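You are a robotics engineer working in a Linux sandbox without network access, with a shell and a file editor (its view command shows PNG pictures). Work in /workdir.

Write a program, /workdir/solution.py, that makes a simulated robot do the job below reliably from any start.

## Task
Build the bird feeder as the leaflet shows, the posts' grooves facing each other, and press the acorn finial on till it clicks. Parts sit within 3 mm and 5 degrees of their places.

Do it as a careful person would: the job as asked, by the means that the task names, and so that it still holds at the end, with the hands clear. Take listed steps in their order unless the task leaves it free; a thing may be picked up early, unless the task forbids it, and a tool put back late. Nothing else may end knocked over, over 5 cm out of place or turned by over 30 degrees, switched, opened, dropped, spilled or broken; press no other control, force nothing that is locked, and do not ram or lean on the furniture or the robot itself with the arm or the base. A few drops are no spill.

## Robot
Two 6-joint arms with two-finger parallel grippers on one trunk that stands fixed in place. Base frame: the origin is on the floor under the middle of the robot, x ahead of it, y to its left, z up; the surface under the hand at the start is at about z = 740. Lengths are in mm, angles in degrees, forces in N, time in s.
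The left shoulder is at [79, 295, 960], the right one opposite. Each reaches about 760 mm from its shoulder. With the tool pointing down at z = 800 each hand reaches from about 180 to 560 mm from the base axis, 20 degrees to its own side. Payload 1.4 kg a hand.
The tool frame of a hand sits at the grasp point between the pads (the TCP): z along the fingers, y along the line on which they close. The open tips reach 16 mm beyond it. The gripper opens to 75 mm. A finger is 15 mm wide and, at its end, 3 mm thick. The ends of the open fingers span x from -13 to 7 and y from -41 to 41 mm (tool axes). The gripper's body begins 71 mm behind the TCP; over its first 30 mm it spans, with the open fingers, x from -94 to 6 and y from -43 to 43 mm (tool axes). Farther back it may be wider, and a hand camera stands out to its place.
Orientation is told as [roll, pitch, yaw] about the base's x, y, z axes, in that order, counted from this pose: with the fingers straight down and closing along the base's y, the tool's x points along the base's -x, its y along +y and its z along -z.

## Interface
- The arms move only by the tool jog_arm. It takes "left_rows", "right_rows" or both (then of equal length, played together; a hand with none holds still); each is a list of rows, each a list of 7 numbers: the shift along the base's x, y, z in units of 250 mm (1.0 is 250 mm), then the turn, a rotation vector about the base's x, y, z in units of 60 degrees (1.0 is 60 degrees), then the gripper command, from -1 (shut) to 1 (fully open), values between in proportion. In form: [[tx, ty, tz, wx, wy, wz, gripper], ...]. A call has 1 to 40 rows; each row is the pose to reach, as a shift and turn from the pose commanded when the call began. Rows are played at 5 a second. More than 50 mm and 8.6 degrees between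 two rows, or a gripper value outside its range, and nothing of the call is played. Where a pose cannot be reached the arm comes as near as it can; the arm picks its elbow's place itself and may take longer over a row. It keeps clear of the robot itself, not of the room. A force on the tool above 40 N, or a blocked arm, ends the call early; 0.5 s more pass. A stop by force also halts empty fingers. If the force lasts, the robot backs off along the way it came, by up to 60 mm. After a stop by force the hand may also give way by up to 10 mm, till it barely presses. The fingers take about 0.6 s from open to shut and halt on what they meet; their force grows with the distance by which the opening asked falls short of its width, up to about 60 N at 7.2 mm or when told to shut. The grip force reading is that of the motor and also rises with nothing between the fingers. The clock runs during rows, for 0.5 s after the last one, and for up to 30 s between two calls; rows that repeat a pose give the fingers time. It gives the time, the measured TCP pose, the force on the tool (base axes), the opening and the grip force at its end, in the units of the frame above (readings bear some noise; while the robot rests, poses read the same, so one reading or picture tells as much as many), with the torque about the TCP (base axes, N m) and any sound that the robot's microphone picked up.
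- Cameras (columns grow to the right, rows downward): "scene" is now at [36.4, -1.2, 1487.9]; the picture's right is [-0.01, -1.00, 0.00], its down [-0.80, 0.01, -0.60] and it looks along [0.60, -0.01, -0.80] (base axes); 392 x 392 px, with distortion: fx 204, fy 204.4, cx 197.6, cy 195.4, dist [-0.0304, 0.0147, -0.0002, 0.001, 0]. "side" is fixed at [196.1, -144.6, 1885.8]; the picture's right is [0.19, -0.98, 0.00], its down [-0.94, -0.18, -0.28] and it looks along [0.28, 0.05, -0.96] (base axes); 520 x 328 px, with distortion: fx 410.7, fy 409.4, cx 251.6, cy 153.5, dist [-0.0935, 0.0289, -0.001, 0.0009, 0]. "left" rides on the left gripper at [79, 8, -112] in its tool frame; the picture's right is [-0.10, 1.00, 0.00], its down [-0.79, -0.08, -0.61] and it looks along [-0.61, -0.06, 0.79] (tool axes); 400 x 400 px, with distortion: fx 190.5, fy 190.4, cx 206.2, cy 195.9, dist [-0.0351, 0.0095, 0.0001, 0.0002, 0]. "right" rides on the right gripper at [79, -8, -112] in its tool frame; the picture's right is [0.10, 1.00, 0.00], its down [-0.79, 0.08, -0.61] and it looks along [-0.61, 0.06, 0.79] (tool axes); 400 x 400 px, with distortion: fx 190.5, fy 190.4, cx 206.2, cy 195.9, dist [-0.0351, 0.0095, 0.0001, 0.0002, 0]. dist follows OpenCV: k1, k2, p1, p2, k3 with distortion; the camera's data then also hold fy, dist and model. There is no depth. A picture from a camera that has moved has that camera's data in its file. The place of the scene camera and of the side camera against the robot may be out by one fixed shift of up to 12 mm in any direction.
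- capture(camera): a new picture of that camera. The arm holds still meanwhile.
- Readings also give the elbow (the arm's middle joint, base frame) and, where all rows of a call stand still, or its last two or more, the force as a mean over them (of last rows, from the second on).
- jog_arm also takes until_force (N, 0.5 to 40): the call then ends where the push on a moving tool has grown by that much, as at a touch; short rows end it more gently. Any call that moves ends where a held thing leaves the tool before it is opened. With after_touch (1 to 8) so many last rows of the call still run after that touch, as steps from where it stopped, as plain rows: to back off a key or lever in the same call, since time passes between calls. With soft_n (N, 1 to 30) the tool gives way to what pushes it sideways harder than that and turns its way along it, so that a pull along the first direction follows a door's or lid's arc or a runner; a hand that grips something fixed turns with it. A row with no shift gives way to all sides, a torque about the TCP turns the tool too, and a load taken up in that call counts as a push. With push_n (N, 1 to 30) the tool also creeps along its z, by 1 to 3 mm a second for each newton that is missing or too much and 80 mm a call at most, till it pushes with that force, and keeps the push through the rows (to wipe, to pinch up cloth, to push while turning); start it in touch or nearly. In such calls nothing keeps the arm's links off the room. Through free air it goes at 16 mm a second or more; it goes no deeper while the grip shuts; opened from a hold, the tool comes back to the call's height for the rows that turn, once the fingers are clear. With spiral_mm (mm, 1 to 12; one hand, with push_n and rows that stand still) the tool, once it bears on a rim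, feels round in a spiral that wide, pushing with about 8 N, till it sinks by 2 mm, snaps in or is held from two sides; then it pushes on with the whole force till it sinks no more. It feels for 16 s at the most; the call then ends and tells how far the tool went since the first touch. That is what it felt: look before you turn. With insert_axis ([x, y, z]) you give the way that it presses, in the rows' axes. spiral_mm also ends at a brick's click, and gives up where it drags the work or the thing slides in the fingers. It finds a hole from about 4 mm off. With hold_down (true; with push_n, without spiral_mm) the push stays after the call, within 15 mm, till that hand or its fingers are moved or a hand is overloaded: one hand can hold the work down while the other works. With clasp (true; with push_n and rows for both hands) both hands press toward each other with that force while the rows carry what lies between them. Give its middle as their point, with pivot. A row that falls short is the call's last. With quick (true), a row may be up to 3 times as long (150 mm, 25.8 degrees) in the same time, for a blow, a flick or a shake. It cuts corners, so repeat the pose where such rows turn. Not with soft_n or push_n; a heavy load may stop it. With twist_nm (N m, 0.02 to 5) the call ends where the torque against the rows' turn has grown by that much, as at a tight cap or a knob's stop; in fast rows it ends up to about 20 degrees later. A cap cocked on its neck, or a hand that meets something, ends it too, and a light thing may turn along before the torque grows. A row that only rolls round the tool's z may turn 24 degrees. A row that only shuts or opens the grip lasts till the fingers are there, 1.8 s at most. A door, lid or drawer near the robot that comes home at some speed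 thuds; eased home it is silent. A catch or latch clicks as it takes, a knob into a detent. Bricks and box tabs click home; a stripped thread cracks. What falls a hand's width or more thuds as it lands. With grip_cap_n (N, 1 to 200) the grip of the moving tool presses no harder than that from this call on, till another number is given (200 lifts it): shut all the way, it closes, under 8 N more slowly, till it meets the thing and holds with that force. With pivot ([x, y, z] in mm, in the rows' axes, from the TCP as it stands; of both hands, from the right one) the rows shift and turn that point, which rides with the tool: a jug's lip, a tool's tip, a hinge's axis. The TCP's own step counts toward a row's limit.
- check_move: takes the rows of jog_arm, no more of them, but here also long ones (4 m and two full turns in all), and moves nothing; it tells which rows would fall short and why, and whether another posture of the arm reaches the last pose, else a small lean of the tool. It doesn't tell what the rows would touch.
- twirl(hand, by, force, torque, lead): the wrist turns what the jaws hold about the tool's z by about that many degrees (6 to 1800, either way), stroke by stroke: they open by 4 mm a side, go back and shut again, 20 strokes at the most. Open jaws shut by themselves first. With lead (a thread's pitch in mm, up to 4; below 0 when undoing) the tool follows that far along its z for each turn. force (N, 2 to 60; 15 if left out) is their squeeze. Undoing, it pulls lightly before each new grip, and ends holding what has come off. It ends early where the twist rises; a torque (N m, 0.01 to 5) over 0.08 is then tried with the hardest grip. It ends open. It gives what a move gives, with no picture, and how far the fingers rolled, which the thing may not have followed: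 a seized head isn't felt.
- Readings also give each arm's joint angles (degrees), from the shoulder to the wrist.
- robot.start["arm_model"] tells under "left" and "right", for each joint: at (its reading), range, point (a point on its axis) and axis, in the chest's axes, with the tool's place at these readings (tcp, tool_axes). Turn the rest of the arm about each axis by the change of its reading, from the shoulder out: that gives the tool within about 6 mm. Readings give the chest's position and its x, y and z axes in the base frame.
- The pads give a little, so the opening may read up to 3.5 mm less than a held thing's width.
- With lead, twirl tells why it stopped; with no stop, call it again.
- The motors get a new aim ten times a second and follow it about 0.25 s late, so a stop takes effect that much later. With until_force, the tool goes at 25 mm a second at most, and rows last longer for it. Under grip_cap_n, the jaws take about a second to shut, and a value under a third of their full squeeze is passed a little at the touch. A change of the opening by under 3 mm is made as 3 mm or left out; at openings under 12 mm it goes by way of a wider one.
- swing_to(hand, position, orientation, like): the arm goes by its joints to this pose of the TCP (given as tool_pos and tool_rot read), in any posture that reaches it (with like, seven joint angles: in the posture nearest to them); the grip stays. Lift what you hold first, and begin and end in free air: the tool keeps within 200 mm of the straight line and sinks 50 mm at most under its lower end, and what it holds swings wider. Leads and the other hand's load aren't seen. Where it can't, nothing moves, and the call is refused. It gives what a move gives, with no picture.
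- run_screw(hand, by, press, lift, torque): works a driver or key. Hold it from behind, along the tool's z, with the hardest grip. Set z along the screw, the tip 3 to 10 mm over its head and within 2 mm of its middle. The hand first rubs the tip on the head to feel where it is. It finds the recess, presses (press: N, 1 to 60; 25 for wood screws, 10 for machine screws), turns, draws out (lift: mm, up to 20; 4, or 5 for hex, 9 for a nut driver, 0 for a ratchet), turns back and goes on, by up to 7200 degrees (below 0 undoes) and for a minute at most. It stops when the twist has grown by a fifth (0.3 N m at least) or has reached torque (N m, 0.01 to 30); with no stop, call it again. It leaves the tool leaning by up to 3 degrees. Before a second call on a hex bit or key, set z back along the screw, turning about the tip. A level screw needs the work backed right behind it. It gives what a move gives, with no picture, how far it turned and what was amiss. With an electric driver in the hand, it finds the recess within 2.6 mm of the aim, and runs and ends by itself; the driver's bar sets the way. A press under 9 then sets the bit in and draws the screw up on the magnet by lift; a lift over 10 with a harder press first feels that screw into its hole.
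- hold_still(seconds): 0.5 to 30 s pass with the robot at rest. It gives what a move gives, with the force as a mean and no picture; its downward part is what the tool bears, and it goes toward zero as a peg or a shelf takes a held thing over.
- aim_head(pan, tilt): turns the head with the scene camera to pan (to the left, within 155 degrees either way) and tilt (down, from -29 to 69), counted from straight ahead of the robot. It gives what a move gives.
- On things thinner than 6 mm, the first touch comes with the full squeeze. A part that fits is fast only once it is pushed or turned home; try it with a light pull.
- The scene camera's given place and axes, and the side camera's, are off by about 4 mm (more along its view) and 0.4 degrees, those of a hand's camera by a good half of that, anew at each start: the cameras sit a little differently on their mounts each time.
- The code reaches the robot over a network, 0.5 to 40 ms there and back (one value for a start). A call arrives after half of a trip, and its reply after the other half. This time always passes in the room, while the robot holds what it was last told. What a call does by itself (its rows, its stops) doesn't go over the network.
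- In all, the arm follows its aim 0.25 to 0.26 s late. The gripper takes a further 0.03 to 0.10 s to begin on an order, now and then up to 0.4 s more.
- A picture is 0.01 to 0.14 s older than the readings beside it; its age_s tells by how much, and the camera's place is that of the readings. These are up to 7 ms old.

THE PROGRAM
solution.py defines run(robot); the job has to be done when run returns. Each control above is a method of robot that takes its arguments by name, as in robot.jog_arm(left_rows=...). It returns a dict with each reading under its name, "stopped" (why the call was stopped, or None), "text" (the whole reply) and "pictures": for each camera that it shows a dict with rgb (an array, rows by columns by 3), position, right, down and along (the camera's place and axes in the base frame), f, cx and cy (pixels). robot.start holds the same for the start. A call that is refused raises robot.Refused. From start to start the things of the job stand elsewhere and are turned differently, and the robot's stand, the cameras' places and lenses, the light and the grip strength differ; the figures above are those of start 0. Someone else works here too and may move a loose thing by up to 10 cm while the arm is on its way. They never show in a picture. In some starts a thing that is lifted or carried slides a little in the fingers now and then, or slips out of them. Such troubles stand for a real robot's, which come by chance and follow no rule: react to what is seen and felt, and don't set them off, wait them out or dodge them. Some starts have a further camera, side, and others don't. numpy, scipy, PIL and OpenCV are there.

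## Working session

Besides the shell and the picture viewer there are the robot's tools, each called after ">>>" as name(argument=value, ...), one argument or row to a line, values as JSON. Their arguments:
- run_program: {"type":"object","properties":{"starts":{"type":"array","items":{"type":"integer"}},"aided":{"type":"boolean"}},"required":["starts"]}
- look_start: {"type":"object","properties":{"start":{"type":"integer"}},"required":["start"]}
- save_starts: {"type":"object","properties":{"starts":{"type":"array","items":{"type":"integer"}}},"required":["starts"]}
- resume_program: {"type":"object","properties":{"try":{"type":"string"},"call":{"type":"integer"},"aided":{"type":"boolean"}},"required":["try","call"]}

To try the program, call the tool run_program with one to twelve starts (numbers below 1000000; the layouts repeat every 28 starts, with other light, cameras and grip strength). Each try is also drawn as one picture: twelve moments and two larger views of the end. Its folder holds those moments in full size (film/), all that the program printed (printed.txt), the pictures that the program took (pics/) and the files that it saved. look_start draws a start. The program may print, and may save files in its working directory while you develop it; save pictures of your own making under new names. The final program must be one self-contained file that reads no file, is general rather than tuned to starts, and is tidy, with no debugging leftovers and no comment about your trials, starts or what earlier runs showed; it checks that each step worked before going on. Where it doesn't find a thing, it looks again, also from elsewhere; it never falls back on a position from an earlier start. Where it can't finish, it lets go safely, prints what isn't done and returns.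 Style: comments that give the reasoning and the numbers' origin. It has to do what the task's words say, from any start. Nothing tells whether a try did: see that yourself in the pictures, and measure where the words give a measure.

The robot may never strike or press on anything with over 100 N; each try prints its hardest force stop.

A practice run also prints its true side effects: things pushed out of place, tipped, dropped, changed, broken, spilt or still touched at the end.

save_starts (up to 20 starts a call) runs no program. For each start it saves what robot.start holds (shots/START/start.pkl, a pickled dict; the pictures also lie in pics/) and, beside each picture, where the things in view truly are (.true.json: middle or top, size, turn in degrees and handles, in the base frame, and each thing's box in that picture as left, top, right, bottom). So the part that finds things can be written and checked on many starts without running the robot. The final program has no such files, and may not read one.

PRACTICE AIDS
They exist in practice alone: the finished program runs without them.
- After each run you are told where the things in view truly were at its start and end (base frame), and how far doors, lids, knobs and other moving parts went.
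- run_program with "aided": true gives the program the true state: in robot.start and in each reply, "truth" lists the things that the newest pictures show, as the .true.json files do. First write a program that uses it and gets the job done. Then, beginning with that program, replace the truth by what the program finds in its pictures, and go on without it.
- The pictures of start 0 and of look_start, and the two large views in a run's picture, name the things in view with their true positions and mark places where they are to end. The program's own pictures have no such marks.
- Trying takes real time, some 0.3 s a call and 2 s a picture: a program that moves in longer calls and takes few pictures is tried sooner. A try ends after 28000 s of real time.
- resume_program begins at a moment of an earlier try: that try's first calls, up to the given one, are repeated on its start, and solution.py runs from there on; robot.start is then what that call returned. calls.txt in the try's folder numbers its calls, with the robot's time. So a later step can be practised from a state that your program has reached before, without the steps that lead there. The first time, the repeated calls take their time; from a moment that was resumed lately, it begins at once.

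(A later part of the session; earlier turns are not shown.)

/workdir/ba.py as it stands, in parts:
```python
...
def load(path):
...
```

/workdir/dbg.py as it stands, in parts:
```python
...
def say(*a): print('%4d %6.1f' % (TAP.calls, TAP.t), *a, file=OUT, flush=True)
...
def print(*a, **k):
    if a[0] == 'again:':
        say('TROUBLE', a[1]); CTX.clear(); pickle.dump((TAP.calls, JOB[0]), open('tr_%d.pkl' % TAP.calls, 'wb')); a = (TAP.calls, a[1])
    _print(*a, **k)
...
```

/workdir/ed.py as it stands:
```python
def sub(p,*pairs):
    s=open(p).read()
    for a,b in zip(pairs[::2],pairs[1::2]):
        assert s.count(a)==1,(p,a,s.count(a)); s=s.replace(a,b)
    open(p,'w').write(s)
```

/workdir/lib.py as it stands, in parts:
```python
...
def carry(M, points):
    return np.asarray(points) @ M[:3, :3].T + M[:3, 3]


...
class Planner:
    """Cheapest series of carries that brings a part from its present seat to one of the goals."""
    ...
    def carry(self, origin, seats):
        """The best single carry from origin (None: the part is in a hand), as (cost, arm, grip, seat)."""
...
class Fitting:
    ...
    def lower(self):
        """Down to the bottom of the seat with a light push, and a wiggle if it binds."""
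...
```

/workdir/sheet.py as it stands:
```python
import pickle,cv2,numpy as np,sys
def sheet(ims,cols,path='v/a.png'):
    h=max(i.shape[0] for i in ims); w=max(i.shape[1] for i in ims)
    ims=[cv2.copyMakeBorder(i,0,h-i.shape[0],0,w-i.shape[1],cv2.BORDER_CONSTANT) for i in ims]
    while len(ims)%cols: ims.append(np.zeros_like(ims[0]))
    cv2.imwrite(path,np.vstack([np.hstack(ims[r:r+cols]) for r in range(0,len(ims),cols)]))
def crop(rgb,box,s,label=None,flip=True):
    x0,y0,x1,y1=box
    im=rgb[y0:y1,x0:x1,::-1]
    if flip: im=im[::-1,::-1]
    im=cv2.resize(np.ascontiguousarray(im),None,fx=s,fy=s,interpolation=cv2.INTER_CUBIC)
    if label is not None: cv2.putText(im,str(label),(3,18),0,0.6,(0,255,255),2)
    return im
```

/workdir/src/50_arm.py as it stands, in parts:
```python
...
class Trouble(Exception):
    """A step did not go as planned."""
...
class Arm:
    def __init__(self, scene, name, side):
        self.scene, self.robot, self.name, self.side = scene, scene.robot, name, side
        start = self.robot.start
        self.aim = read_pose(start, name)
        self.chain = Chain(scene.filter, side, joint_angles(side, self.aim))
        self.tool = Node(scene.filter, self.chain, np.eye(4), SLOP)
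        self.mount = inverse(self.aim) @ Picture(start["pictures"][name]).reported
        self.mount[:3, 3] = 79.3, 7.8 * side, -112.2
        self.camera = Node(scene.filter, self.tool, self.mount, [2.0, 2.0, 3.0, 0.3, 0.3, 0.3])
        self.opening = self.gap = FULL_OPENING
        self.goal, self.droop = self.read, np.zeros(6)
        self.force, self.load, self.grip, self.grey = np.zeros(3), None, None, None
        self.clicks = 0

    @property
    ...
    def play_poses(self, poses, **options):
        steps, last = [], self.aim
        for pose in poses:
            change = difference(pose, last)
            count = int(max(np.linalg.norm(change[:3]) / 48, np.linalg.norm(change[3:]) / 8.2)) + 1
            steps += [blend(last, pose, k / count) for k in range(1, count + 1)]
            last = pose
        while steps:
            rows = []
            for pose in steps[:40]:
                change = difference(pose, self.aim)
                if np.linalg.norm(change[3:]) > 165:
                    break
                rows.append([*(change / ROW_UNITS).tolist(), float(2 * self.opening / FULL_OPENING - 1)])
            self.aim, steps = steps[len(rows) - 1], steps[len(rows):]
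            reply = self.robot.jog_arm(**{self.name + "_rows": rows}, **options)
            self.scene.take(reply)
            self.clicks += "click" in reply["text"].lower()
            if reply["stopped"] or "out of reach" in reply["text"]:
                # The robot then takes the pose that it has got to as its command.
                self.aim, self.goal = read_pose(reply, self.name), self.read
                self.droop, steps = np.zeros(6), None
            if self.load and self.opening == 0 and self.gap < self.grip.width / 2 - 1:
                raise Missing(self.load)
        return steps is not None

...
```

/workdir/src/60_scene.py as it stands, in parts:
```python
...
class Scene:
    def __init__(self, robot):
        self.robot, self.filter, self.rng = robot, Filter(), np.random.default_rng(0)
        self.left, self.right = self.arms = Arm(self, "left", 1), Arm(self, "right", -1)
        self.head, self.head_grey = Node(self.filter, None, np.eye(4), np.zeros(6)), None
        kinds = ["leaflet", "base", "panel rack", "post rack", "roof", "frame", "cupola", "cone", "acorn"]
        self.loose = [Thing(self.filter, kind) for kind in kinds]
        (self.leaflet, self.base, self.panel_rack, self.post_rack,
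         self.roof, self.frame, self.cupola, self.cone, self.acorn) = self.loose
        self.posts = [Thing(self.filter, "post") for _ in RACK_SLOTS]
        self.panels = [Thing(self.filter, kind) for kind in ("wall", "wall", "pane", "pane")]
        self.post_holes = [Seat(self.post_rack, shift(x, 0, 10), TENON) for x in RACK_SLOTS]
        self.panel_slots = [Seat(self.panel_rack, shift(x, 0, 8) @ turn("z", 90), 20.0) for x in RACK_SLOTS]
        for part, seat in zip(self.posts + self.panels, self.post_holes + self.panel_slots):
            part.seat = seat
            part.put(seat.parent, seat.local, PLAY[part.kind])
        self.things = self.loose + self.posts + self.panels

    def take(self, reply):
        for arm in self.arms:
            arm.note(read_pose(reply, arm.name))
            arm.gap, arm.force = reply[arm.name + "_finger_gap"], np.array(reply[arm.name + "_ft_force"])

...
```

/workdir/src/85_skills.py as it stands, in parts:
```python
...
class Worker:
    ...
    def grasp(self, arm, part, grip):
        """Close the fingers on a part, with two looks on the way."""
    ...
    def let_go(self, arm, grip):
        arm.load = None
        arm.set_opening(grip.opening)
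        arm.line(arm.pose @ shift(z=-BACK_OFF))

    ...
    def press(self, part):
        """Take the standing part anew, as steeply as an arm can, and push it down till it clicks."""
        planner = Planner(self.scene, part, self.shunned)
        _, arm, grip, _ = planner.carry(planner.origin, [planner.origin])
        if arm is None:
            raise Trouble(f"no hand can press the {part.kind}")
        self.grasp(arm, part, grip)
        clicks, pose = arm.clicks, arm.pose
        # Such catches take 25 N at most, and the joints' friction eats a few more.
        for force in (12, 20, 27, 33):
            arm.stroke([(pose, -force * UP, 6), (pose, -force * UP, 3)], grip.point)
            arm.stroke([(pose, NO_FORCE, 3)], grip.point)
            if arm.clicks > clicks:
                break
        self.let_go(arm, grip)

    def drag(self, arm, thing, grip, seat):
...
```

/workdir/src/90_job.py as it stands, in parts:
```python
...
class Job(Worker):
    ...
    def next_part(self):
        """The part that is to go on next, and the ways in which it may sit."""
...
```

```bash
cd /workdir && cat src/90_job.py dbg.py sm.sh lg.sh
```

```text
# ---------------------------------------------------------------------------
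# The job, in the leaflet's order.
# ---------------------------------------------------------------------------

TRIES = 7          # at one step
EASY = 1.5         # Planner.reach of a panel's seat, up to which the hand leans by less than 50 degrees


class Job(Worker):
    def __init__(self, robot):
        super().__init__(robot)
        base = self.scene.base
        # In each socket the post's two grooves face the neighbouring sockets.
        self.sockets = [Seat(base, shift(i * SOCKET, j * SOCKET, FLOOR - TENON) @ turn("z", 180 + 90 * k), TENON)
                        for k, (i, j) in enumerate(CORNERS)]

    def free(self, seats, part=None):
        """The seats that no other part stands in."""
        taken = [thing.pose[:3, 3] for thing in self.scene.things if thing.seat and thing is not part]
        return [seat for seat in seats if all(np.linalg.norm(seat.pose[:3, 3] - at) > 10 for at in taken)]

    def sides(self):
        posts = [min(self.scene.posts, key=lambda post: np.linalg.norm(post.pose[:3, 3] - socket.pose[:3, 3]))
                 for socket in self.sockets]
        return [Seat(self.scene.base, SIDES[k], POST_BODY, (posts[k], posts[(k + 1) % 4])) for k in range(4)]

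    def stops(self, part):
        """Places where the part can be put down to be taken anew."""
        scene = self.scene
        if part.kind == "post":
            return [way for seat in self.free(self.sockets + scene.post_holes, part) for way in seat.turns(90)]
        if part.kind in PANELS:
            return [way for seat in self.free(self.sides() + scene.panel_slots, part) for way in seat.turns(180)]
        others = scene.obstacles(without=[part], extra=[(SHAPES["feeder"], scene.base.pose)])
        room = {(x, y): others.distance(np.array([(x, y, TABLE + 10.0)]), 200.0) - part.shape.radius
                for x in range(300, 561, 40) for y in range(-440, 441, 40)}
        spots = []
        for spot in sorted(room, key=lambda spot: math.hypot(spot[0] - 400, spot[1] / 2) - 2 * min(room[spot], 90)):
            if room[spot] > 35 and len(spots) < 4 and all(math.dist(spot, other) > 110 for other in spots):
                spots.append(spot)
        step = 30 if part.kind == "acorn" else 45 if SYMMETRY[part.kind] else 60
        lying = LYING_ACORN if part.kind == "acorn" else np.eye(4)
        return [Seat(None, shift(*spot, TABLE) @ turn("z", yaw) @ lying, 0.0) for spot in spots for yaw in range(0, 360, step)]

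    def journey(self, part, goals):
        return Planner(self.scene, part, self.shunned).journey(goals, self.stops(part))

    def next_part(self):
        """The part that is to go on next, and the ways in which it may sit."""
        scene, base = self.scene, self.scene.base
        if not scene.cone.fitted:
            return scene.cone, Seat(base, shift(z=FLOOR), 12.0).turns(20)
        posts = [post for post in scene.posts if not post.fitted]
        if posts:
            # The far sockets first, while no other post is in the hand's way.
            sockets = sorted(self.free(self.sockets), key=lambda seat: -math.dist(seat.pose[:2, 3], (60, 200)))
            posts.sort(key=lambda post: math.dist(post.middle[:2], (60, 150)))
            choices = [(post, [socket]) for socket in sockets for post in posts]
            return next((choice for choice in choices if self.journey(*choice)[0] < math.inf), choices[0])
        panels = [panel for panel in scene.panels if not panel.fitted]
        if panels:
            sides = self.sides()
            free = self.free(sides)
            panels = [panel for panel in panels if panel.kind == panels[0].kind]
            if len(free) == 3:
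                free = [side for k, side in enumerate(sides) if sides[k - 2] not in free]
            costs = {(panel, side): self.journey(panel, side.turns(180))[0] for panel in panels for side in free}
            # The hardest side first, while the others can still serve as stops.
            side = max(free, key=lambda side: min(costs[panel, side] for panel in panels))
            return min(panels, key=lambda panel: costs[panel, side]), side.turns(180)
        if not scene.frame.fitted:
            return scene.frame, Seat(base, shift(z=FLOOR + POST_BODY), 11.0, scene.posts).turns(90)
        if not scene.roof.fitted:
            return scene.roof, Seat(scene.frame, shift(z=FRAME_THICK - ROOF_PLUG), ROOF_PLUG).turns(90)
        if not scene.cupola.fitted:
            return scene.cupola, Seat(scene.roof, shift(z=ROOF_BLOCK[1]), ROOF_PIN_TOP - ROOF_BLOCK[1]).turns(20)
        high = ROOF_BLOCK[1] + CUPOLA_HIGH
        return scene.acorn, Seat(scene.roof, shift(z=high), ROOF_PIN_TOP - high).turns(15)

    def persist(self, step, *arguments):
        """Do a step; where it fails, put right what is amiss and do it again."""
        trouble = None
        for _ in range(TRIES):
            try:
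                if isinstance(trouble, Missing):
                    self.recover(trouble.thing)
                return step(*arguments)
            except Trouble as new:
                trouble = new
                print("again:", trouble)
        raise trouble

    def recover(self, thing):
        scene = self.scene
        for arm in scene.arms:
            if arm.load is thing:
                thing.hang_on(None)
                arm.load = None
                arm.set_opening(arm.grip.opening)
            self.rise(arm)
        if thing.kind == "post" or thing.kind in PANELS:
            raise Trouble("lost")
        thing.seat = None
        self.relocate(thing)

    def bring(self, part, goals):
        """Carry a part to one of the goals, by way of stops if need be."""
        for _ in range(4):
            cost, legs = self.journey(part, goals)
            if cost == math.inf:
                break
            _, arm, grip, seat = legs[0]
            if arm.load is not part:
                self.pick(arm, part, grip)
            self.seat(arm, seat)
            if seat in goals:
                return
        raise Trouble(f"no hand can bring the {part.kind} to its place")

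    def strain(self, pose):
        """How hard the hardest side would be to reach with a panel, were the base at this pose."""
        planner = Planner(self.scene, self.scene.panels[0])
        grips = [grip for grip in grips_for("wall", False) if not grip.cost]
        return max(min((planner.reach(arm, grip, seat) or (9.0,))[0] for arm in self.scene.arms for grip in grips)
                   for seat in (Seat(None, pose @ side, POST_BODY) for side in SIDES))

    def ease_base(self):
        """Draw the base a little nearer, or turn it a little, if its far side is hard to reach."""
        scene, base = self.scene, self.scene.base
        strain = self.strain(base.pose)
        if strain < EASY:
            return
        others, body = scene.obstacles(without=[base, *scene.riders(base)]), Cluster([(base.shape, np.eye(4))])
        room = min(others.gap(body, base.pose, 12.0), 12.0) - 2
        seats = []
        for (x, y), yaw in itertools.product(((-38, 0), (-30, 22), (-30, -22), (-18, 0), (0, 25), (0, -25)), (-20, -10, 0, 10, 20)):
            pose = shift(x, y) @ base.pose @ turn("z", yaw)
            if all(others.gap(body, blend(base.pose, pose, share), 12.0) > room for share in (0.3, 0.6, 1)):
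                seats.append(Seat(None, pose, 0.0, cost=4 * (self.strain(pose) - strain)))
        planner = Planner(scene, base, self.shunned)
        _, arm, grip, seat = planner.carry(planner.origin, [seat for seat in seats if seat.cost < -0.8])
        if arm:
            self.drag(arm, base, grip, seat)

    def fetch(self, part):
        """Take a part from behind the base now, if the feeder would later bar the way to it."""
        later = Planner(self.scene, part, to_come=[(SHAPES["feeder"], self.scene.base.pose)])
        stops = self.stops(part)
        if later.carry(later.origin, stops)[0] > 6:
            self.bring(part, stops)

    def fit_next(self):
        part, goals = self.next_part()
        self.persist(self.bring, part, goals)
        part.fitted = True

    def build(self):
        scene = self.scene
        if not scene.base.found:
            self.persist(self.survey)
        if not scene.cone.fitted:
            self.fit_next()
        if not any(post.fitted for post in scene.posts):
            self.persist(self.ease_base)
            if not self.examine(scene.acorn, attitudes("acorn")):
                self.relocate(scene.acorn)
            for part in (scene.acorn, scene.cupola, scene.frame):
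                self.persist(self.fetch, part)
        while not scene.acorn.fitted:
            self.fit_next()
        self.persist(self.press, scene.acorn)
        for arm in scene.arms:
            self.park(arm)


# ===== practice harness (never in the final program) =====
import pickle, time, sys, traceback
np.set_printoptions(precision=1, suppress=True, linewidth=200)
LOG = []
class Tap:
    def __init__(s, robot):
        s.robot, s.start, s.Refused, s.calls, s.t, s.npic, s.last = robot, robot.start, robot.Refused, 0, 0.0, 0, robot.start
    def __getattr__(s, name):
        if name.startswith('__') or name == 'robot': raise AttributeError(name)
        def call(**k):
            r = getattr(s.robot, name)(**k); s.calls += 1; s.npic += name == 'capture'
            if 't' in r: s.t = r['t']; s.last = r
            LOG.append((name, k, r))
            notes = [x for x in r['text'].split('\n') if any(w in x.lower() for w in ('sound', 'click', 'thud', 'reach', 'slid', 'left the', 'heard', 'spiral'))]
            if r.get('stopped') or notes: say('   !!', r.get('stopped'), notes)
            return r
        return call
    def __getstate__(s): return {}
TAP = None
OUT = open('log.txt', 'w')
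def say(*a): print('%4d %6.1f' % (TAP.calls, TAP.t), *a, file=OUT, flush=True)
def wrap(cls, name, before=None, after=None):
    f = getattr(cls, name)
    def g(*a, **k):
        if before: before(*a, **k)
        r = f(*a, **k)
        if after: after(r, *a, **k)
        return r
    setattr(cls, name, g)
CTX = {}
def rel():
    if 'seat' not in CTX: return ''
    arm, part, grip, seat = CTX['seat']
    d = difference(inverse(seat.pose) @ part.pose, np.eye(4))
    return 'rel %s %s F %s gap %.1f' % (d[:3], d[3:], arm.force, arm.gap)
wrap(Arm, 'line', after=lambda r, arm, pose, *a, **k: say('  line', arm.name[0], 'miss', arm.miss(pose, (0, 0, 0))[:3], rel(), '' if r else 'STOPPED'))
wrap(Arm, 'travel', after=lambda r, arm, goal: say(' travel', arm.name[0], arm.pose[:3, 3], 'q', arm.read, 'err', goal - arm.read, 'droop', arm.droop))
wrap(Arm, 'set_opening', after=lambda r, arm, o, **k: say('  grip', o, 'gap', arm.gap, rel()))
SHOTS = []; MOVES = []
wrap(Arm, 'follow', after=lambda r, arm, path, gives=None: MOVES.append(dict(call=TAP.calls, side=arm.side, path=np.array(path), cmd=arm.command, way=arm.way, motors=arm.chain.motors, load=arm.load and arm.load.kind, com=arm.load and carry(arm.load.local, arm.load.shape.centre), free=False, force=arm.force)))
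wrap(Arm, 'learn_droop', after=lambda r, arm: MOVES[-1].update(free=True))
def _shot(view, sc):
    pts = []
    for t in sc.things:
        if t.found and sc.size_in(view, t) > 9:
            o = Outline(view.picture, view.camera.pose, [(t.shape, t.pose)], *sc.blockers(view.camera, [t]), spacing=4)
            if o.length: pts.append((o.pixels.astype(np.float32), t in view.seen))
    return pts
def _study(r, sc, view, *a, **k):
    say('  pic %d' % view.n, ' '.join('%s:%d/%.2f/%.0f' % (t.kind[:5], s.length, s.edge_share, s.surprise) for t, s in view.seen.items() if s.length > 150 or t.parent is not None and isinstance(t.parent, Node) and not isinstance(t.parent, Thing)), rel())
    SHOTS[view.n][2] = _shot(view, sc)
wrap(Scene, 'study', after=_study)
def _look(view, sc, arm=None):
    view.n = len(SHOTS); SHOTS.append([TAP.calls, list(LOG[-1][2]['pictures'].items())[0], []])
wrap(Scene, 'look', after=_look)
LAST = []
wrap(Scene, 'sight', after=lambda r, *a, **k: LAST.append(r))
def _confirm(r, sc, view, thing, *a, **k):
    s = view.seen.get(thing) or LAST[-1]; LAST.clear()
    d = ''
    if 'seat' in CTX and thing is CTX['seat'][1]: d = 'doubt %s' % thing.doubt(CTX['seat'][3].parent, shift(*thing.pose[:3, 3])).round(1).tolist()
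    say('  confirm', thing.kind, r, '%d/%.2f/%.2f/%.0f' % (s.length, s.edge_share, s.colour_share, s.surprise) if s else '', rel() if d else '', d)
    SHOTS[view.n][2] = _shot(view, sc)
wrap(Scene, 'confirm', after=_confirm)
wrap(Node, 'loosen', before=lambda n, sp, fr=None: sys._getframe(2).f_code.co_name == 'confirm' and say('  SHIFTED', n.kind))
wrap(Scene, 'find', after=lambda r, sc, view, t, *a, **k: (say('  find', t.kind, r, '%.2f' % t.merit, t.middle, '%.0f' % heading(t.pose)), SHOTS[view.n].__setitem__(2, _shot(view, sc))))
wrap(Worker, 'pick', before=lambda w, arm, part, grip, *a, **k: say('PICK', part.kind, arm.name, 'tilt %.0f' % angle_between(grip.pose[:3, 2], -UP), part.middle))
wrap(Worker, 'seat', before=lambda w, arm, seat: (CTX.__setitem__('seat', (arm, arm.load, arm.grip, seat)), say('SEAT', arm.load.kind, seat.pose[:3, 3])), after=lambda *a, **k: (say('SEATED', rel()), CTX.clear()))
wrap(Fitting, 'stroke', after=lambda r, f, legs, corner=(0, 0): say('  stroke', r, 'corner', carry(inverse(f.seat.pose) @ f.part.pose, (*corner, 0)) - (*corner, f.seat.depth), rel()))
wrap(Fitting, 'enter', after=lambda r, f, aside: say(' ENTER', f.part.kind, r, aside))
wrap(Fitting, 'lower', after=lambda r, f: say(' LOWER', f.part.kind, f.height() + f.seat.depth < 1.8))
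wrap(Worker, 'second_look', before=lambda *a: say(' SECOND LOOK'))
wrap(Worker, 'relocate', before=lambda w, t: say('RELOCATE', t.kind))
_print = print
def print(*a, **k):
    if a[0] == 'again:':
        say('TROUBLE', a[1]); CTX.clear(); pickle.dump((TAP.calls, JOB[0]), open('tr_%d.pkl' % TAP.calls, 'wb')); a = (TAP.calls, a[1])
    _print(*a, **k)
JOB = []
wrap(Job, 'persist', before=lambda w, *a: JOB.__setitem__(slice(None), [w]))
wrap(Worker, 'drag', before=lambda w, arm, t, g, s: say('DRAG', arm.name, t.pose[:3, 3], '%.0f' % heading(t.pose), '->', s.pose[:3, 3], '%.0f' % heading(s.pose)), after=lambda r, w, arm, t, g, s: say('DRAGGED', t.pose[:3, 3], '%.0f' % heading(t.pose)))
wrap(Worker, 'press', before=lambda w, p: say('PRESS'), after=lambda r, w, p: say('PRESSED', [a.clicks for a in w.scene.arms]))
wrap(Fitting, 'touch', before=lambda *a: say('  touch'))
wrap(Job, 'fit_next', after=lambda r, w: checkpoint(w, '%02d' % sum(t.fitted for t in w.scene.things)))
wrap(Worker, 'survey', after=lambda r, w: checkpoint(w, '00'))
import types
_m = types.ModuleType('solmod'); sys.modules['solmod'] = _m
for _k, _v in list(globals().items()):
    if isinstance(_v, type) and _v.__module__ == __name__: _v.__module__ = 'solmod'; setattr(_m, _k, _v)
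def checkpoint(obj, name):
    pickle.dump((TAP.calls, obj), open('ck_%s.pkl' % name, 'wb')); say('CHECKPOINT', name)
    open('ck_%s.key' % name, 'w').write(_key(TAP.last))
def _key(r): return str([list(np.round(r[k], 0)) for k in ('left_tool_pos', 'right_tool_pos', 'left_tool_rot', 'right_tool_rot')])
def job_for(robot):
    import glob
    if robot.start['t'] < 1: return Job(robot)
    def far(f): return np.abs(np.array(eval(open(f).read(), {'np': np})) - np.array(eval(_key(robot.start), {'np': np}))).sum()
    f = min(sorted(glob.glob('/workdir/runs/*/ck_*.key'))[::-1], key=far); print('resumed', f, far(f))
    w = restore(f[:-3] + 'pkl'); w.scene.take(robot.start); return w
def restore(path):
    calls, w = pickle.load(open(path, 'rb')); TAP.calls = calls
    w.robot = w.scene.robot = TAP
    for a in w.scene.arms: a.robot = TAP
    return w
def run(robot):
    global TAP
    TAP = Tap(robot); t0 = time.time(); c0 = time.process_time()
    try: practice(TAP)
    except Exception: traceback.print_exc(file=OUT); print(traceback.format_exc()[-400:])
    finally:
        print('calls', TAP.calls, 'pics', TAP.npic, 'sim %.0f real %.0f cpu %.0f' % (TAP.t, time.time() - t0, time.process_time() - c0)); OUT.flush()
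        pickle.dump(MOVES, open('moves.pkl', 'wb'))
        pickle.dump(SHOTS, open('shots.pkl', 'wb'))
        pickle.dump([(n, k, {a: b for a, b in r.items() if a != 'pictures'}) for n, k, r in LOG], open('calls.pkl', 'wb'))
#!/bin/bash
# sm.sh RUNPREFIX : one line per part
for r in /workdir/runs/$1*; do echo "== $r"; grep -E "PICK|ENTER|LOWER|SEATED|TROUBLE|Trouble|Error|SECOND|RELOC|!!|CHECKP" $r/log.txt | awk '{c=$1; $1=""; $2=""; 
 if ($3=="PICK") printf "\n%s %s %s%s", c, $4, substr($5,1,1), $7; else if ($3=="ENTER") printf " %s", ($5=="True"?"+":"-"); else if ($3=="LOWER") printf " %s", ($5=="True"?"home":"NOTHOME"); else if ($3=="SECOND") printf " 2nd"; else if ($3=="CHECKPOINT") printf " ck%s", c; else if ($3=="SEATED") {s=$0; sub(/ F .*/,"",s); sub(/ *SEATED rel/,"",s); gsub(/ +/," ",s); printf "%s", s} else printf "\n    %s%s", c, substr($0,1,200)}'; echo; done
#!/bin/bash
awk -v a=$2 -v b=$3 '$1>=a && $1<=b' /workdir/runs/$1*/log.txt | sed -E 's/ +/ /g; s/\[ /[/g' | cut -c1-${4:-210}
```

```bash
cd /workdir && ls runs | tail -8 && python3 - <<'E'
import pickle,glob
import lib
c=pickle.load(open(glob.glob('runs/018*/calls.pkl')[0],'rb'))
for n,k,r in c:
    if 'heard' in r['text']:
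        print(r['text']); print({a:b for a,b in r.items() if a!='text'})
E
./lg.sh 018 300 400; cat show.py ld.py
```

```text
013_start2
013_start5
013_start7
014_start0
015_start7
016_start7
017_start7
018_start7
t: 632.7
left_tool_pos: [209.1, 511.3, 1010.1]
left_tool_rot: [0.1, 0.2, 55.6]
left_ft_force: [0.5, -1.2, -0.5]
left_mean force: [-0.16, -0.51, -0.47]
left_torque: [0.01, 0.0, 0.0]
left_finger_gap: 41.6
left_grip_force: 0.0
left_joint angles: [-54.8, 7.1, 0.0, 90.2, 82.9, 90.1, 0.7]
left_elbow: [90.0, 343.1, 1222.1]
right_tool_pos: [452.7, -39.1, 969.9]
right_tool_rot: [-2.5, -31.9, 30.0]
right_ft_force: [-0.7, -0.7, 18.1]
right_mean force: [-0.54, -0.28, 17.98]
right_torque: [0.02, -0.21, -0.02]
right_finger_gap: 21.2
right_grip_force: 50.9
right_joint angles: [35.0, 24.8, 0.0, 79.6, 44.0, 95.1, 4.2]
right_elbow: [167.0, -225.1, 1199.9]
right joints allow a turn about the tool's z of: [110.0, -120.0]
chest position: [-0.2, -0.0, 959.9]
chest axes: [[1.0, 0.0, 0.0003], [0.0, 1.0, 0.0], [-0.0003, 0.0, 1.0]]
head pan, tilt: [-4.6, 61.5]
heard: snap
{'stopped': None, 't': 632.7, 'left_tool_pos': [209.1, 511.3, 1010.1], 'left_tool_rot': [0.1, 0.2, 55.6], 'left_ft_force': [0.5, -1.2, -0.5], 'left_mean force': [-0.16, -0.51, -0.47], 'left_torque': [0.01, 0.0, 0.0], 'left_finger_gap': 41.6, 'left_grip_force': 0.0, 'left_joint angles': [-54.8, 7.1, 0.0, 90.2, 82.9, 90.1, 0.7], 'left_elbow': [90.0, 343.1, 1222.1], 'right_tool_pos': [452.7, -39.1, 969.9], 'right_tool_rot': [-2.5, -31.9, 30.0], 'right_ft_force': [-0.7, -0.7, 18.1], 'right_mean force': [-0.54, -0.28, 17.98], 'right_torque': [0.02, -0.21, -0.02], 'right_finger_gap': 21.2, 'right_grip_force': 50.9, 'right_joint angles': [35.0, 24.8, 0.0, 79.6, 44.0, 95.1, 4.2], 'right_elbow': [167.0, -225.1, 1199.9], "right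 joints allow a turn about the tool's z of": [110.0, -120.0], 'chest position': [-0.2, -0.0, 959.9], 'chest axes': [[1.0, 0.0, 0.0003], [0.0, 1.0, 0.0], [-0.0003, 0.0, 1.0]], 'head pan, tilt': [-4.6, 61.5], 'heard': 'snap'}
 300 596.6 travel l [435.5 -18.4 1010.2] q [-37.5 8.4 117.7 -18.6 -8.2 -0.4] err [-0. -0.1 0.3 -0.7 -0.1 -0. ] droop [0. 0. 0. -0.1 0. 0. ]
 301 596.6 confirm base True 754/0.56/0.82/2 
 301 596.6 pic 3 roof:403/0.51/4 cupol:334/0.68/4 rel [0.4 0.3 31.8] [0.2 -0.8 0.3] F [0.1 -0.8 -0.6] gap 21.6
 301 596.6 confirm acorn True 146/0.86/0.43/3 rel [0.8 0.1 31.9] [-0.4 -0.2 0.3] F [0.1 -0.8 -0.6] gap 21.6 doubt [0.3, 0.3, 0.1, 0.4, 0.4, 0.6]
 302 597.8 st [434.5 -19.8 999.9] [-37.2 9.3 118.9 -20.5 -9.2 -0. ] F [-0.3 -0.3 0.3] cmd-read [0.2 0.6 0.3 -0.7 0.1 0.1]
 302 597.8 line l miss [1. -0.2 2.2] rel [1. 0.8 21.7] [0.3 -0.4 -0.3] F [-0.3 -0.3 0.3] gap 21.6 
 303 597.8 confirm base True 836/0.59/0.85/2 
 303 597.8 pic 4 roof:507/0.54/2 cupol:311/0.62/2 rel [0.4 0.8 21.5] [0.2 -0.5 -0.3] F [-0.3 -0.3 0.3] gap 21.6
 303 597.8 confirm acorn True 146/0.89/0.41/0 rel [0.4 0.8 21.5] [0.1 -0.3 -0.3] F [-0.3 -0.3 0.3] gap 21.6 doubt [0.3, 0.3, 0.1, 0.3, 0.3, 0.6]
 304 600.8 st [436.3 -19.5 980. ] [-37.2 11.5 121.6 -25.7 -8.7 0.2] F [1.6 -0.5 0.4] cmd-read [-0. 0.6 0.5 0.5 0.2 0. ]
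 304 600.8 stroke True corner [-0.3 -0.8 -8.3] rel [-0.3 -0.8 1.7] [0.2 0.1 0.2] F [1.6 -0.5 0.4] gap 21.6
 304 600.8 ENTER acorn True [0. 0.]
 305 602.4 st [435.6 -20.3 978.9] [-37.3 11.7 122. -26.7 -8.9 -0.1] F [-1.1 0.8 1.7] cmd-read [-0.3 1.2 0.7 2.1 -0.2 -0.2]
 305 602.4 stroke True corner [-0.7 0.2 -9.3] rel [-0.7 0.2 0.7] [-0.1 0.4 -0.1] F [-1.1 0.8 1.7] gap 21.6
 305 602.4 LOWER acorn True
 306 603.9 grip 42.0 gap 41.6 rel [0. 0. 0.] [0. 0. 0.] F [-0.1 -0.4 0.2] gap 41.6
 307 605.4 st [405.7 10.4 994.5] [-36.2 1.3 130.3 -25. -10. -0.1] F [0.8 -0.8 0. ] cmd-read [0.3 -0.6 0.2 0.8 -0.3 -0.6]
 307 605.4 line l miss [-0.1 -0.3 -1.1] rel [0. 0. 0.] [0. 0. 0.] F [0.8 -0.8 0. ] gap 41.6 
 308 605.4 confirm base True 1082/0.70/0.87/4 
 308 605.4 pic 5 roof:721/0.81/8 cupol:216/0.83/10 rel [0. 0. 0.] [0. 0. 0.] F [0.8 -0.8 0. ] gap 41.6
 308 605.4 confirm acorn True 141/0.95/0.57/9 rel [-0.1 0. 1.5] [0.2 0. -0. ] F [0.8 -0.8 0. ] gap 41.6 doubt [0.2, 0.2, 0.1, 0.4, 0.4, 0.0]
 308 605.4 SEATED rel [-0.1 0. 1.5] [0.2 0. -0. ] F [0.8 -0.8 0. ] gap 41.6
 308 605.4 CHECKPOINT 13
 308 605.4 PRESS
 309 612.4 travel l [191.6 515.5 1009.9] q [54.6 7. 90.4 82.8 0. 0.7] err [-0.1 -0.2 0.1 -0.2 -0. -0.2] droop [0. 0. 0. -0.1 0. 0. ]
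 310 618.8 travel r [416.7 -49.2 1064.4] q [30.8 29.7 48.9 77. 12.1 25.9] err [-0. 0.7 -2.2 1. 0.1 0. ] droop [0. 0. -1.5 0.4 0. 0. ]
 311 618.8 SHIFTED base
 311 618.8 confirm base True 1401/0.85/0.92/2 
 311 618.8 pic 6 base:1401/0.85/2 panel:267/1.00/2 post :216/0.98/0 roof:833/0.81/1 cupol:204/0.89/1 
 311 618.8 confirm acorn True 110/0.96/0.90/1 
 312 621.5 travel r [417.9 -38.9 1020.3] q [35.3 18.5 78.4 49.5 -5.1 -4.7] err [0.1 0.1 0.6 -0.1 -0.2 0.3] droop [0. 0. -1.2 0.3 0. 0. ]
 313 621.5 confirm base True 1573/0.89/0.92/2 
 313 621.5 pic 7 base:177/0.90/1 post :334/0.96/1 panel:289/0.96/0 roof:999/0.90/5 cupol:221/0.83/1 
 313 621.5 confirm acorn True 126/0.90/0.96/1 
 314 623.2 st [430.9 -31.7 996.3] [35. 22. 78.8 46.1 -4.9 -4.5] F [-1. 0.2 0.6] cmd-read [-0.2 0.5 -0.1 -0.3 0.2 0.4]
 314 623.2 line r miss [-1.3 -0.4 -2. ] 
 315 623.2 confirm base True 1646/0.89/0.91/2 
 315 623.2 pic 8 post :345/0.97/2 roof:1072/0.89/2 panel:267/0.94/0 cupol:241/0.84/1 
 315 623.2 confirm acorn True 136/0.98/0.92/0 
 316 624.6 st [438.4 -27.7 978. ] [35. 24.4 79.4 43.5 -5.2 -4.4] F [-0.7 0.2 -0.2] cmd-read [-0. 0.6 -0.6 -0. -0.1 0.4]
 316 624.6 line r miss [0.1 0.7 1.4] 
 317 626.1 grip 0 gap 21.2 
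 318 628.6 st [437.5 -28. 976. ] [35. 24.6 79.4 43.8 -5.2 -4.4] F [-1.2 0.2 9.9] cmd-read [-0. 3.6 2.4 6.3 0.6 -0.1]
 319 630.2 st [439. -27. 978.9] [35. 24.2 79.6 43.1 -5.3 -4.7] F [0.2 0.6 0.2] cmd-read [0. -0.7 -0.3 0.1 -0.3 0.4]
 320 632.7 !! None ['heard: snap']
 320 632.7 st [436.2 -29.1 973.2] [35. 24.8 79.5 44.1 -5.2 -4.3] F [-0.7 -0.7 18.1] cmd-read [0. 6. 4.3 10.8 1.1 0. ]
 321 634.4 st [438.3 -27.6 977.9] [35. 24.1 80. 42.9 -5.2 -4.4] F [0.4 0.5 -0.2] cmd-read [0. -0.5 -1.2 0.2 -0.4 -0.3]
 322 636.9 st [434.1 -30.7 965.6] [35. 25.8 79.2 45.1 -5.2 -4.2] F [-0.6 -0.1 25.5] cmd-read [0. 8.1 5.9 13.6 1.2 -0.4]
 323 638.9 st [438.6 -27.9 977.4] [35. 24.6 79.1 43.8 -5.4 -4.6] F [1. 1.6 0.2] cmd-read [0. -1.1 0.1 -0.6 -0.2 -0.1]
 324 641.4 st [433.4 -31.1 964.2] [35. 25. 80.9 43.5 -5.2 -4.3] F [-0.5 0.5 28. ] cmd-read [0. 9.4 6.5 18. 2.2 -0.1]
 325 643.5 st [438. -28.4 977.9] [35. 24.1 79.8 43.2 -5.2 -4.5] F [-1.1 -0.5 -2.9] cmd-read [0.1 -0.6 -1.5 -0.1 -0.4 -0.1]
 326 645.0 grip 42.0 gap 42.2 
 327 646.5 st [416.4 -41.2 1014.6] [35.1 18.3 79.7 48.9 -5.1 -5. ] F [0.2 0.1 0.2] cmd-read [0.5 -0.5 -1.6 1. -0.4 -0. ]
 327 646.5 line r miss [-0.8 0.7 -0.2] 
 327 646.5 PRESSED [0, 0]
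 328 651.9 travel r [198.2 -511.4 1009.5] q [-54.7 6.8 90.6 82.3 -0.1 -0.5] err [0.2 0. -0.1 0.4 0.1 0. ] droop [0. 0. -0.6 0.2 0. 0. ]
 329 658.4 travel r [430.6 -28.8 1044.9] q [32.2 33.8 47.4 73.7 11.5 24.5] err [0. 0.1 -0.5 0.3 0.1 0.1] droop [0. 0. -0.5 0.1 0. 0. ]
 330 658.4 pic 9 panel:288/0.99/0 post :235/0.96/0 roof:691/0.77/13 cupol:238/0.76/1 
"""show.py RUN n n n ... [-s scale] [-b x0,y0,x1,y1] [-r]: sheet of the program's pictures with the fitted edges"""
import sys,pickle,glob,cv2,numpy as np
from sheet import sheet
a=sys.argv[1:]; run=glob.glob('runs/%s*'%a.pop(0))[0]; s=1.5; box=(60,20,340,260); raw=False; cols=None
def opt(f):
    if f in a: i=a.index(f); v=a[i+1]; del a[i:i+2]; return v
s=float(opt('-s') or s); b=opt('-b'); box=tuple(map(int,b.split(','))) if b else box; cols=opt('-c')
if '-r' in a: a.remove('-r'); raw=True
S=pickle.load(open(run+'/shots.pkl','rb')); ims=[]
ns=[n for x in a for n in (range(int(x.split('-')[0]),int(x.split('-')[1])+1) if '-' in x else [int(x)])]
for n in ns:
    if n>=len(S): break
    call,(cam,p),pts=S[n]
    im=cv2.resize(np.ascontiguousarray(p['rgb'][...,::-1]),None,fx=s,fy=s,interpolation=cv2.INTER_CUBIC)
    for P,seen in ([] if raw else pts):
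        for q in ((P+.5)*s-.5).round().astype(int): cv2.circle(im,tuple(q),0 if s<2.5 else 1,(0,255,255) if seen else (255,0,255),-1)
    bx=box if cam!='scene' or b else (60,70,340,310)
    im=im[int(bx[1]*s):int(bx[3]*s),int(bx[0]*s):int(bx[2]*s)]
    if cam!='scene': im=np.ascontiguousarray(im[::-1,::-1])
    cv2.putText(im,'%d %s c%d'%(n,cam[0],call),(3,14),0,0.5,(0,255,0),1); ims.append(im)
sheet(ims,int(cols or max(1,min(len(ims),1700//ims[0].shape[1]))))
import sys,pickle,lib
sys.modules['solmod']=lib
class Tap: pass
lib.Tap=Tap
from lib import *
np.set_printoptions(precision=2,suppress=True,linewidth=190)
```

```bash
cd /workdir && python3 - <<'E'
from ed import sub
sub('src/50_arm.py','''        self.clicks = 0
''','','''            self.clicks += "click" in reply["text"].lower()
''','')
sub('src/60_scene.py','''        self.things = self.loose + self.posts + self.panels

    def take(self, reply):
''','''        self.things = self.loose + self.posts + self.panels
        self.clicked = False

    def take(self, reply):
        self.clicked |= any(sound in str(reply.get("heard")) for sound in ("snap", "click"))
''')
sub('src/85_skills.py','''        planner = Planner(self.scene, part, self.shunned)
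        _, arm, grip, _ = planner.carry(planner.origin, [planner.origin])
        if arm is None:
            raise Trouble(f"no hand can press the {part.kind}")
        self.grasp(arm, part, grip)
        clicks, pose = arm.clicks, arm.pose
''','''        scene = self.scene
        if scene.clicked:
            return
        planner = Planner(scene, part, self.shunned)
        _, arm, grip, _ = planner.carry(planner.origin, [planner.origin])
        if arm is None:
            raise Trouble(f"no hand can press the {part.kind}")
        self.shunned.append((arm, grip))
        self.grasp(arm, part, grip)
        pose = arm.pose
''','''            if arm.clicks > clicks:
                break
        self.let_go(arm, grip)
''','''            if scene.clicked:
                break
        self.let_go(arm, grip)
        if not scene.clicked:
            raise Trouble(f"the {part.kind} does not click")
''')
sub('src/90_job.py','''        part, goals = self.next_part()
''','''        part, goals = self.next_part()
        self.scene.clicked = False
''')
sub('dbg.py',"say('PRESSED', [a.clicks for a in w.scene.arms])","say('PRESSED', w.scene.clicked)")
sub('sm.sh','SECOND|RELOC|','SECOND|RELOC|DRAG|PRESS|')
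E
./build.sh dbg.py prog.py; python3 -c "import lib"
```

```text
(no output)
```

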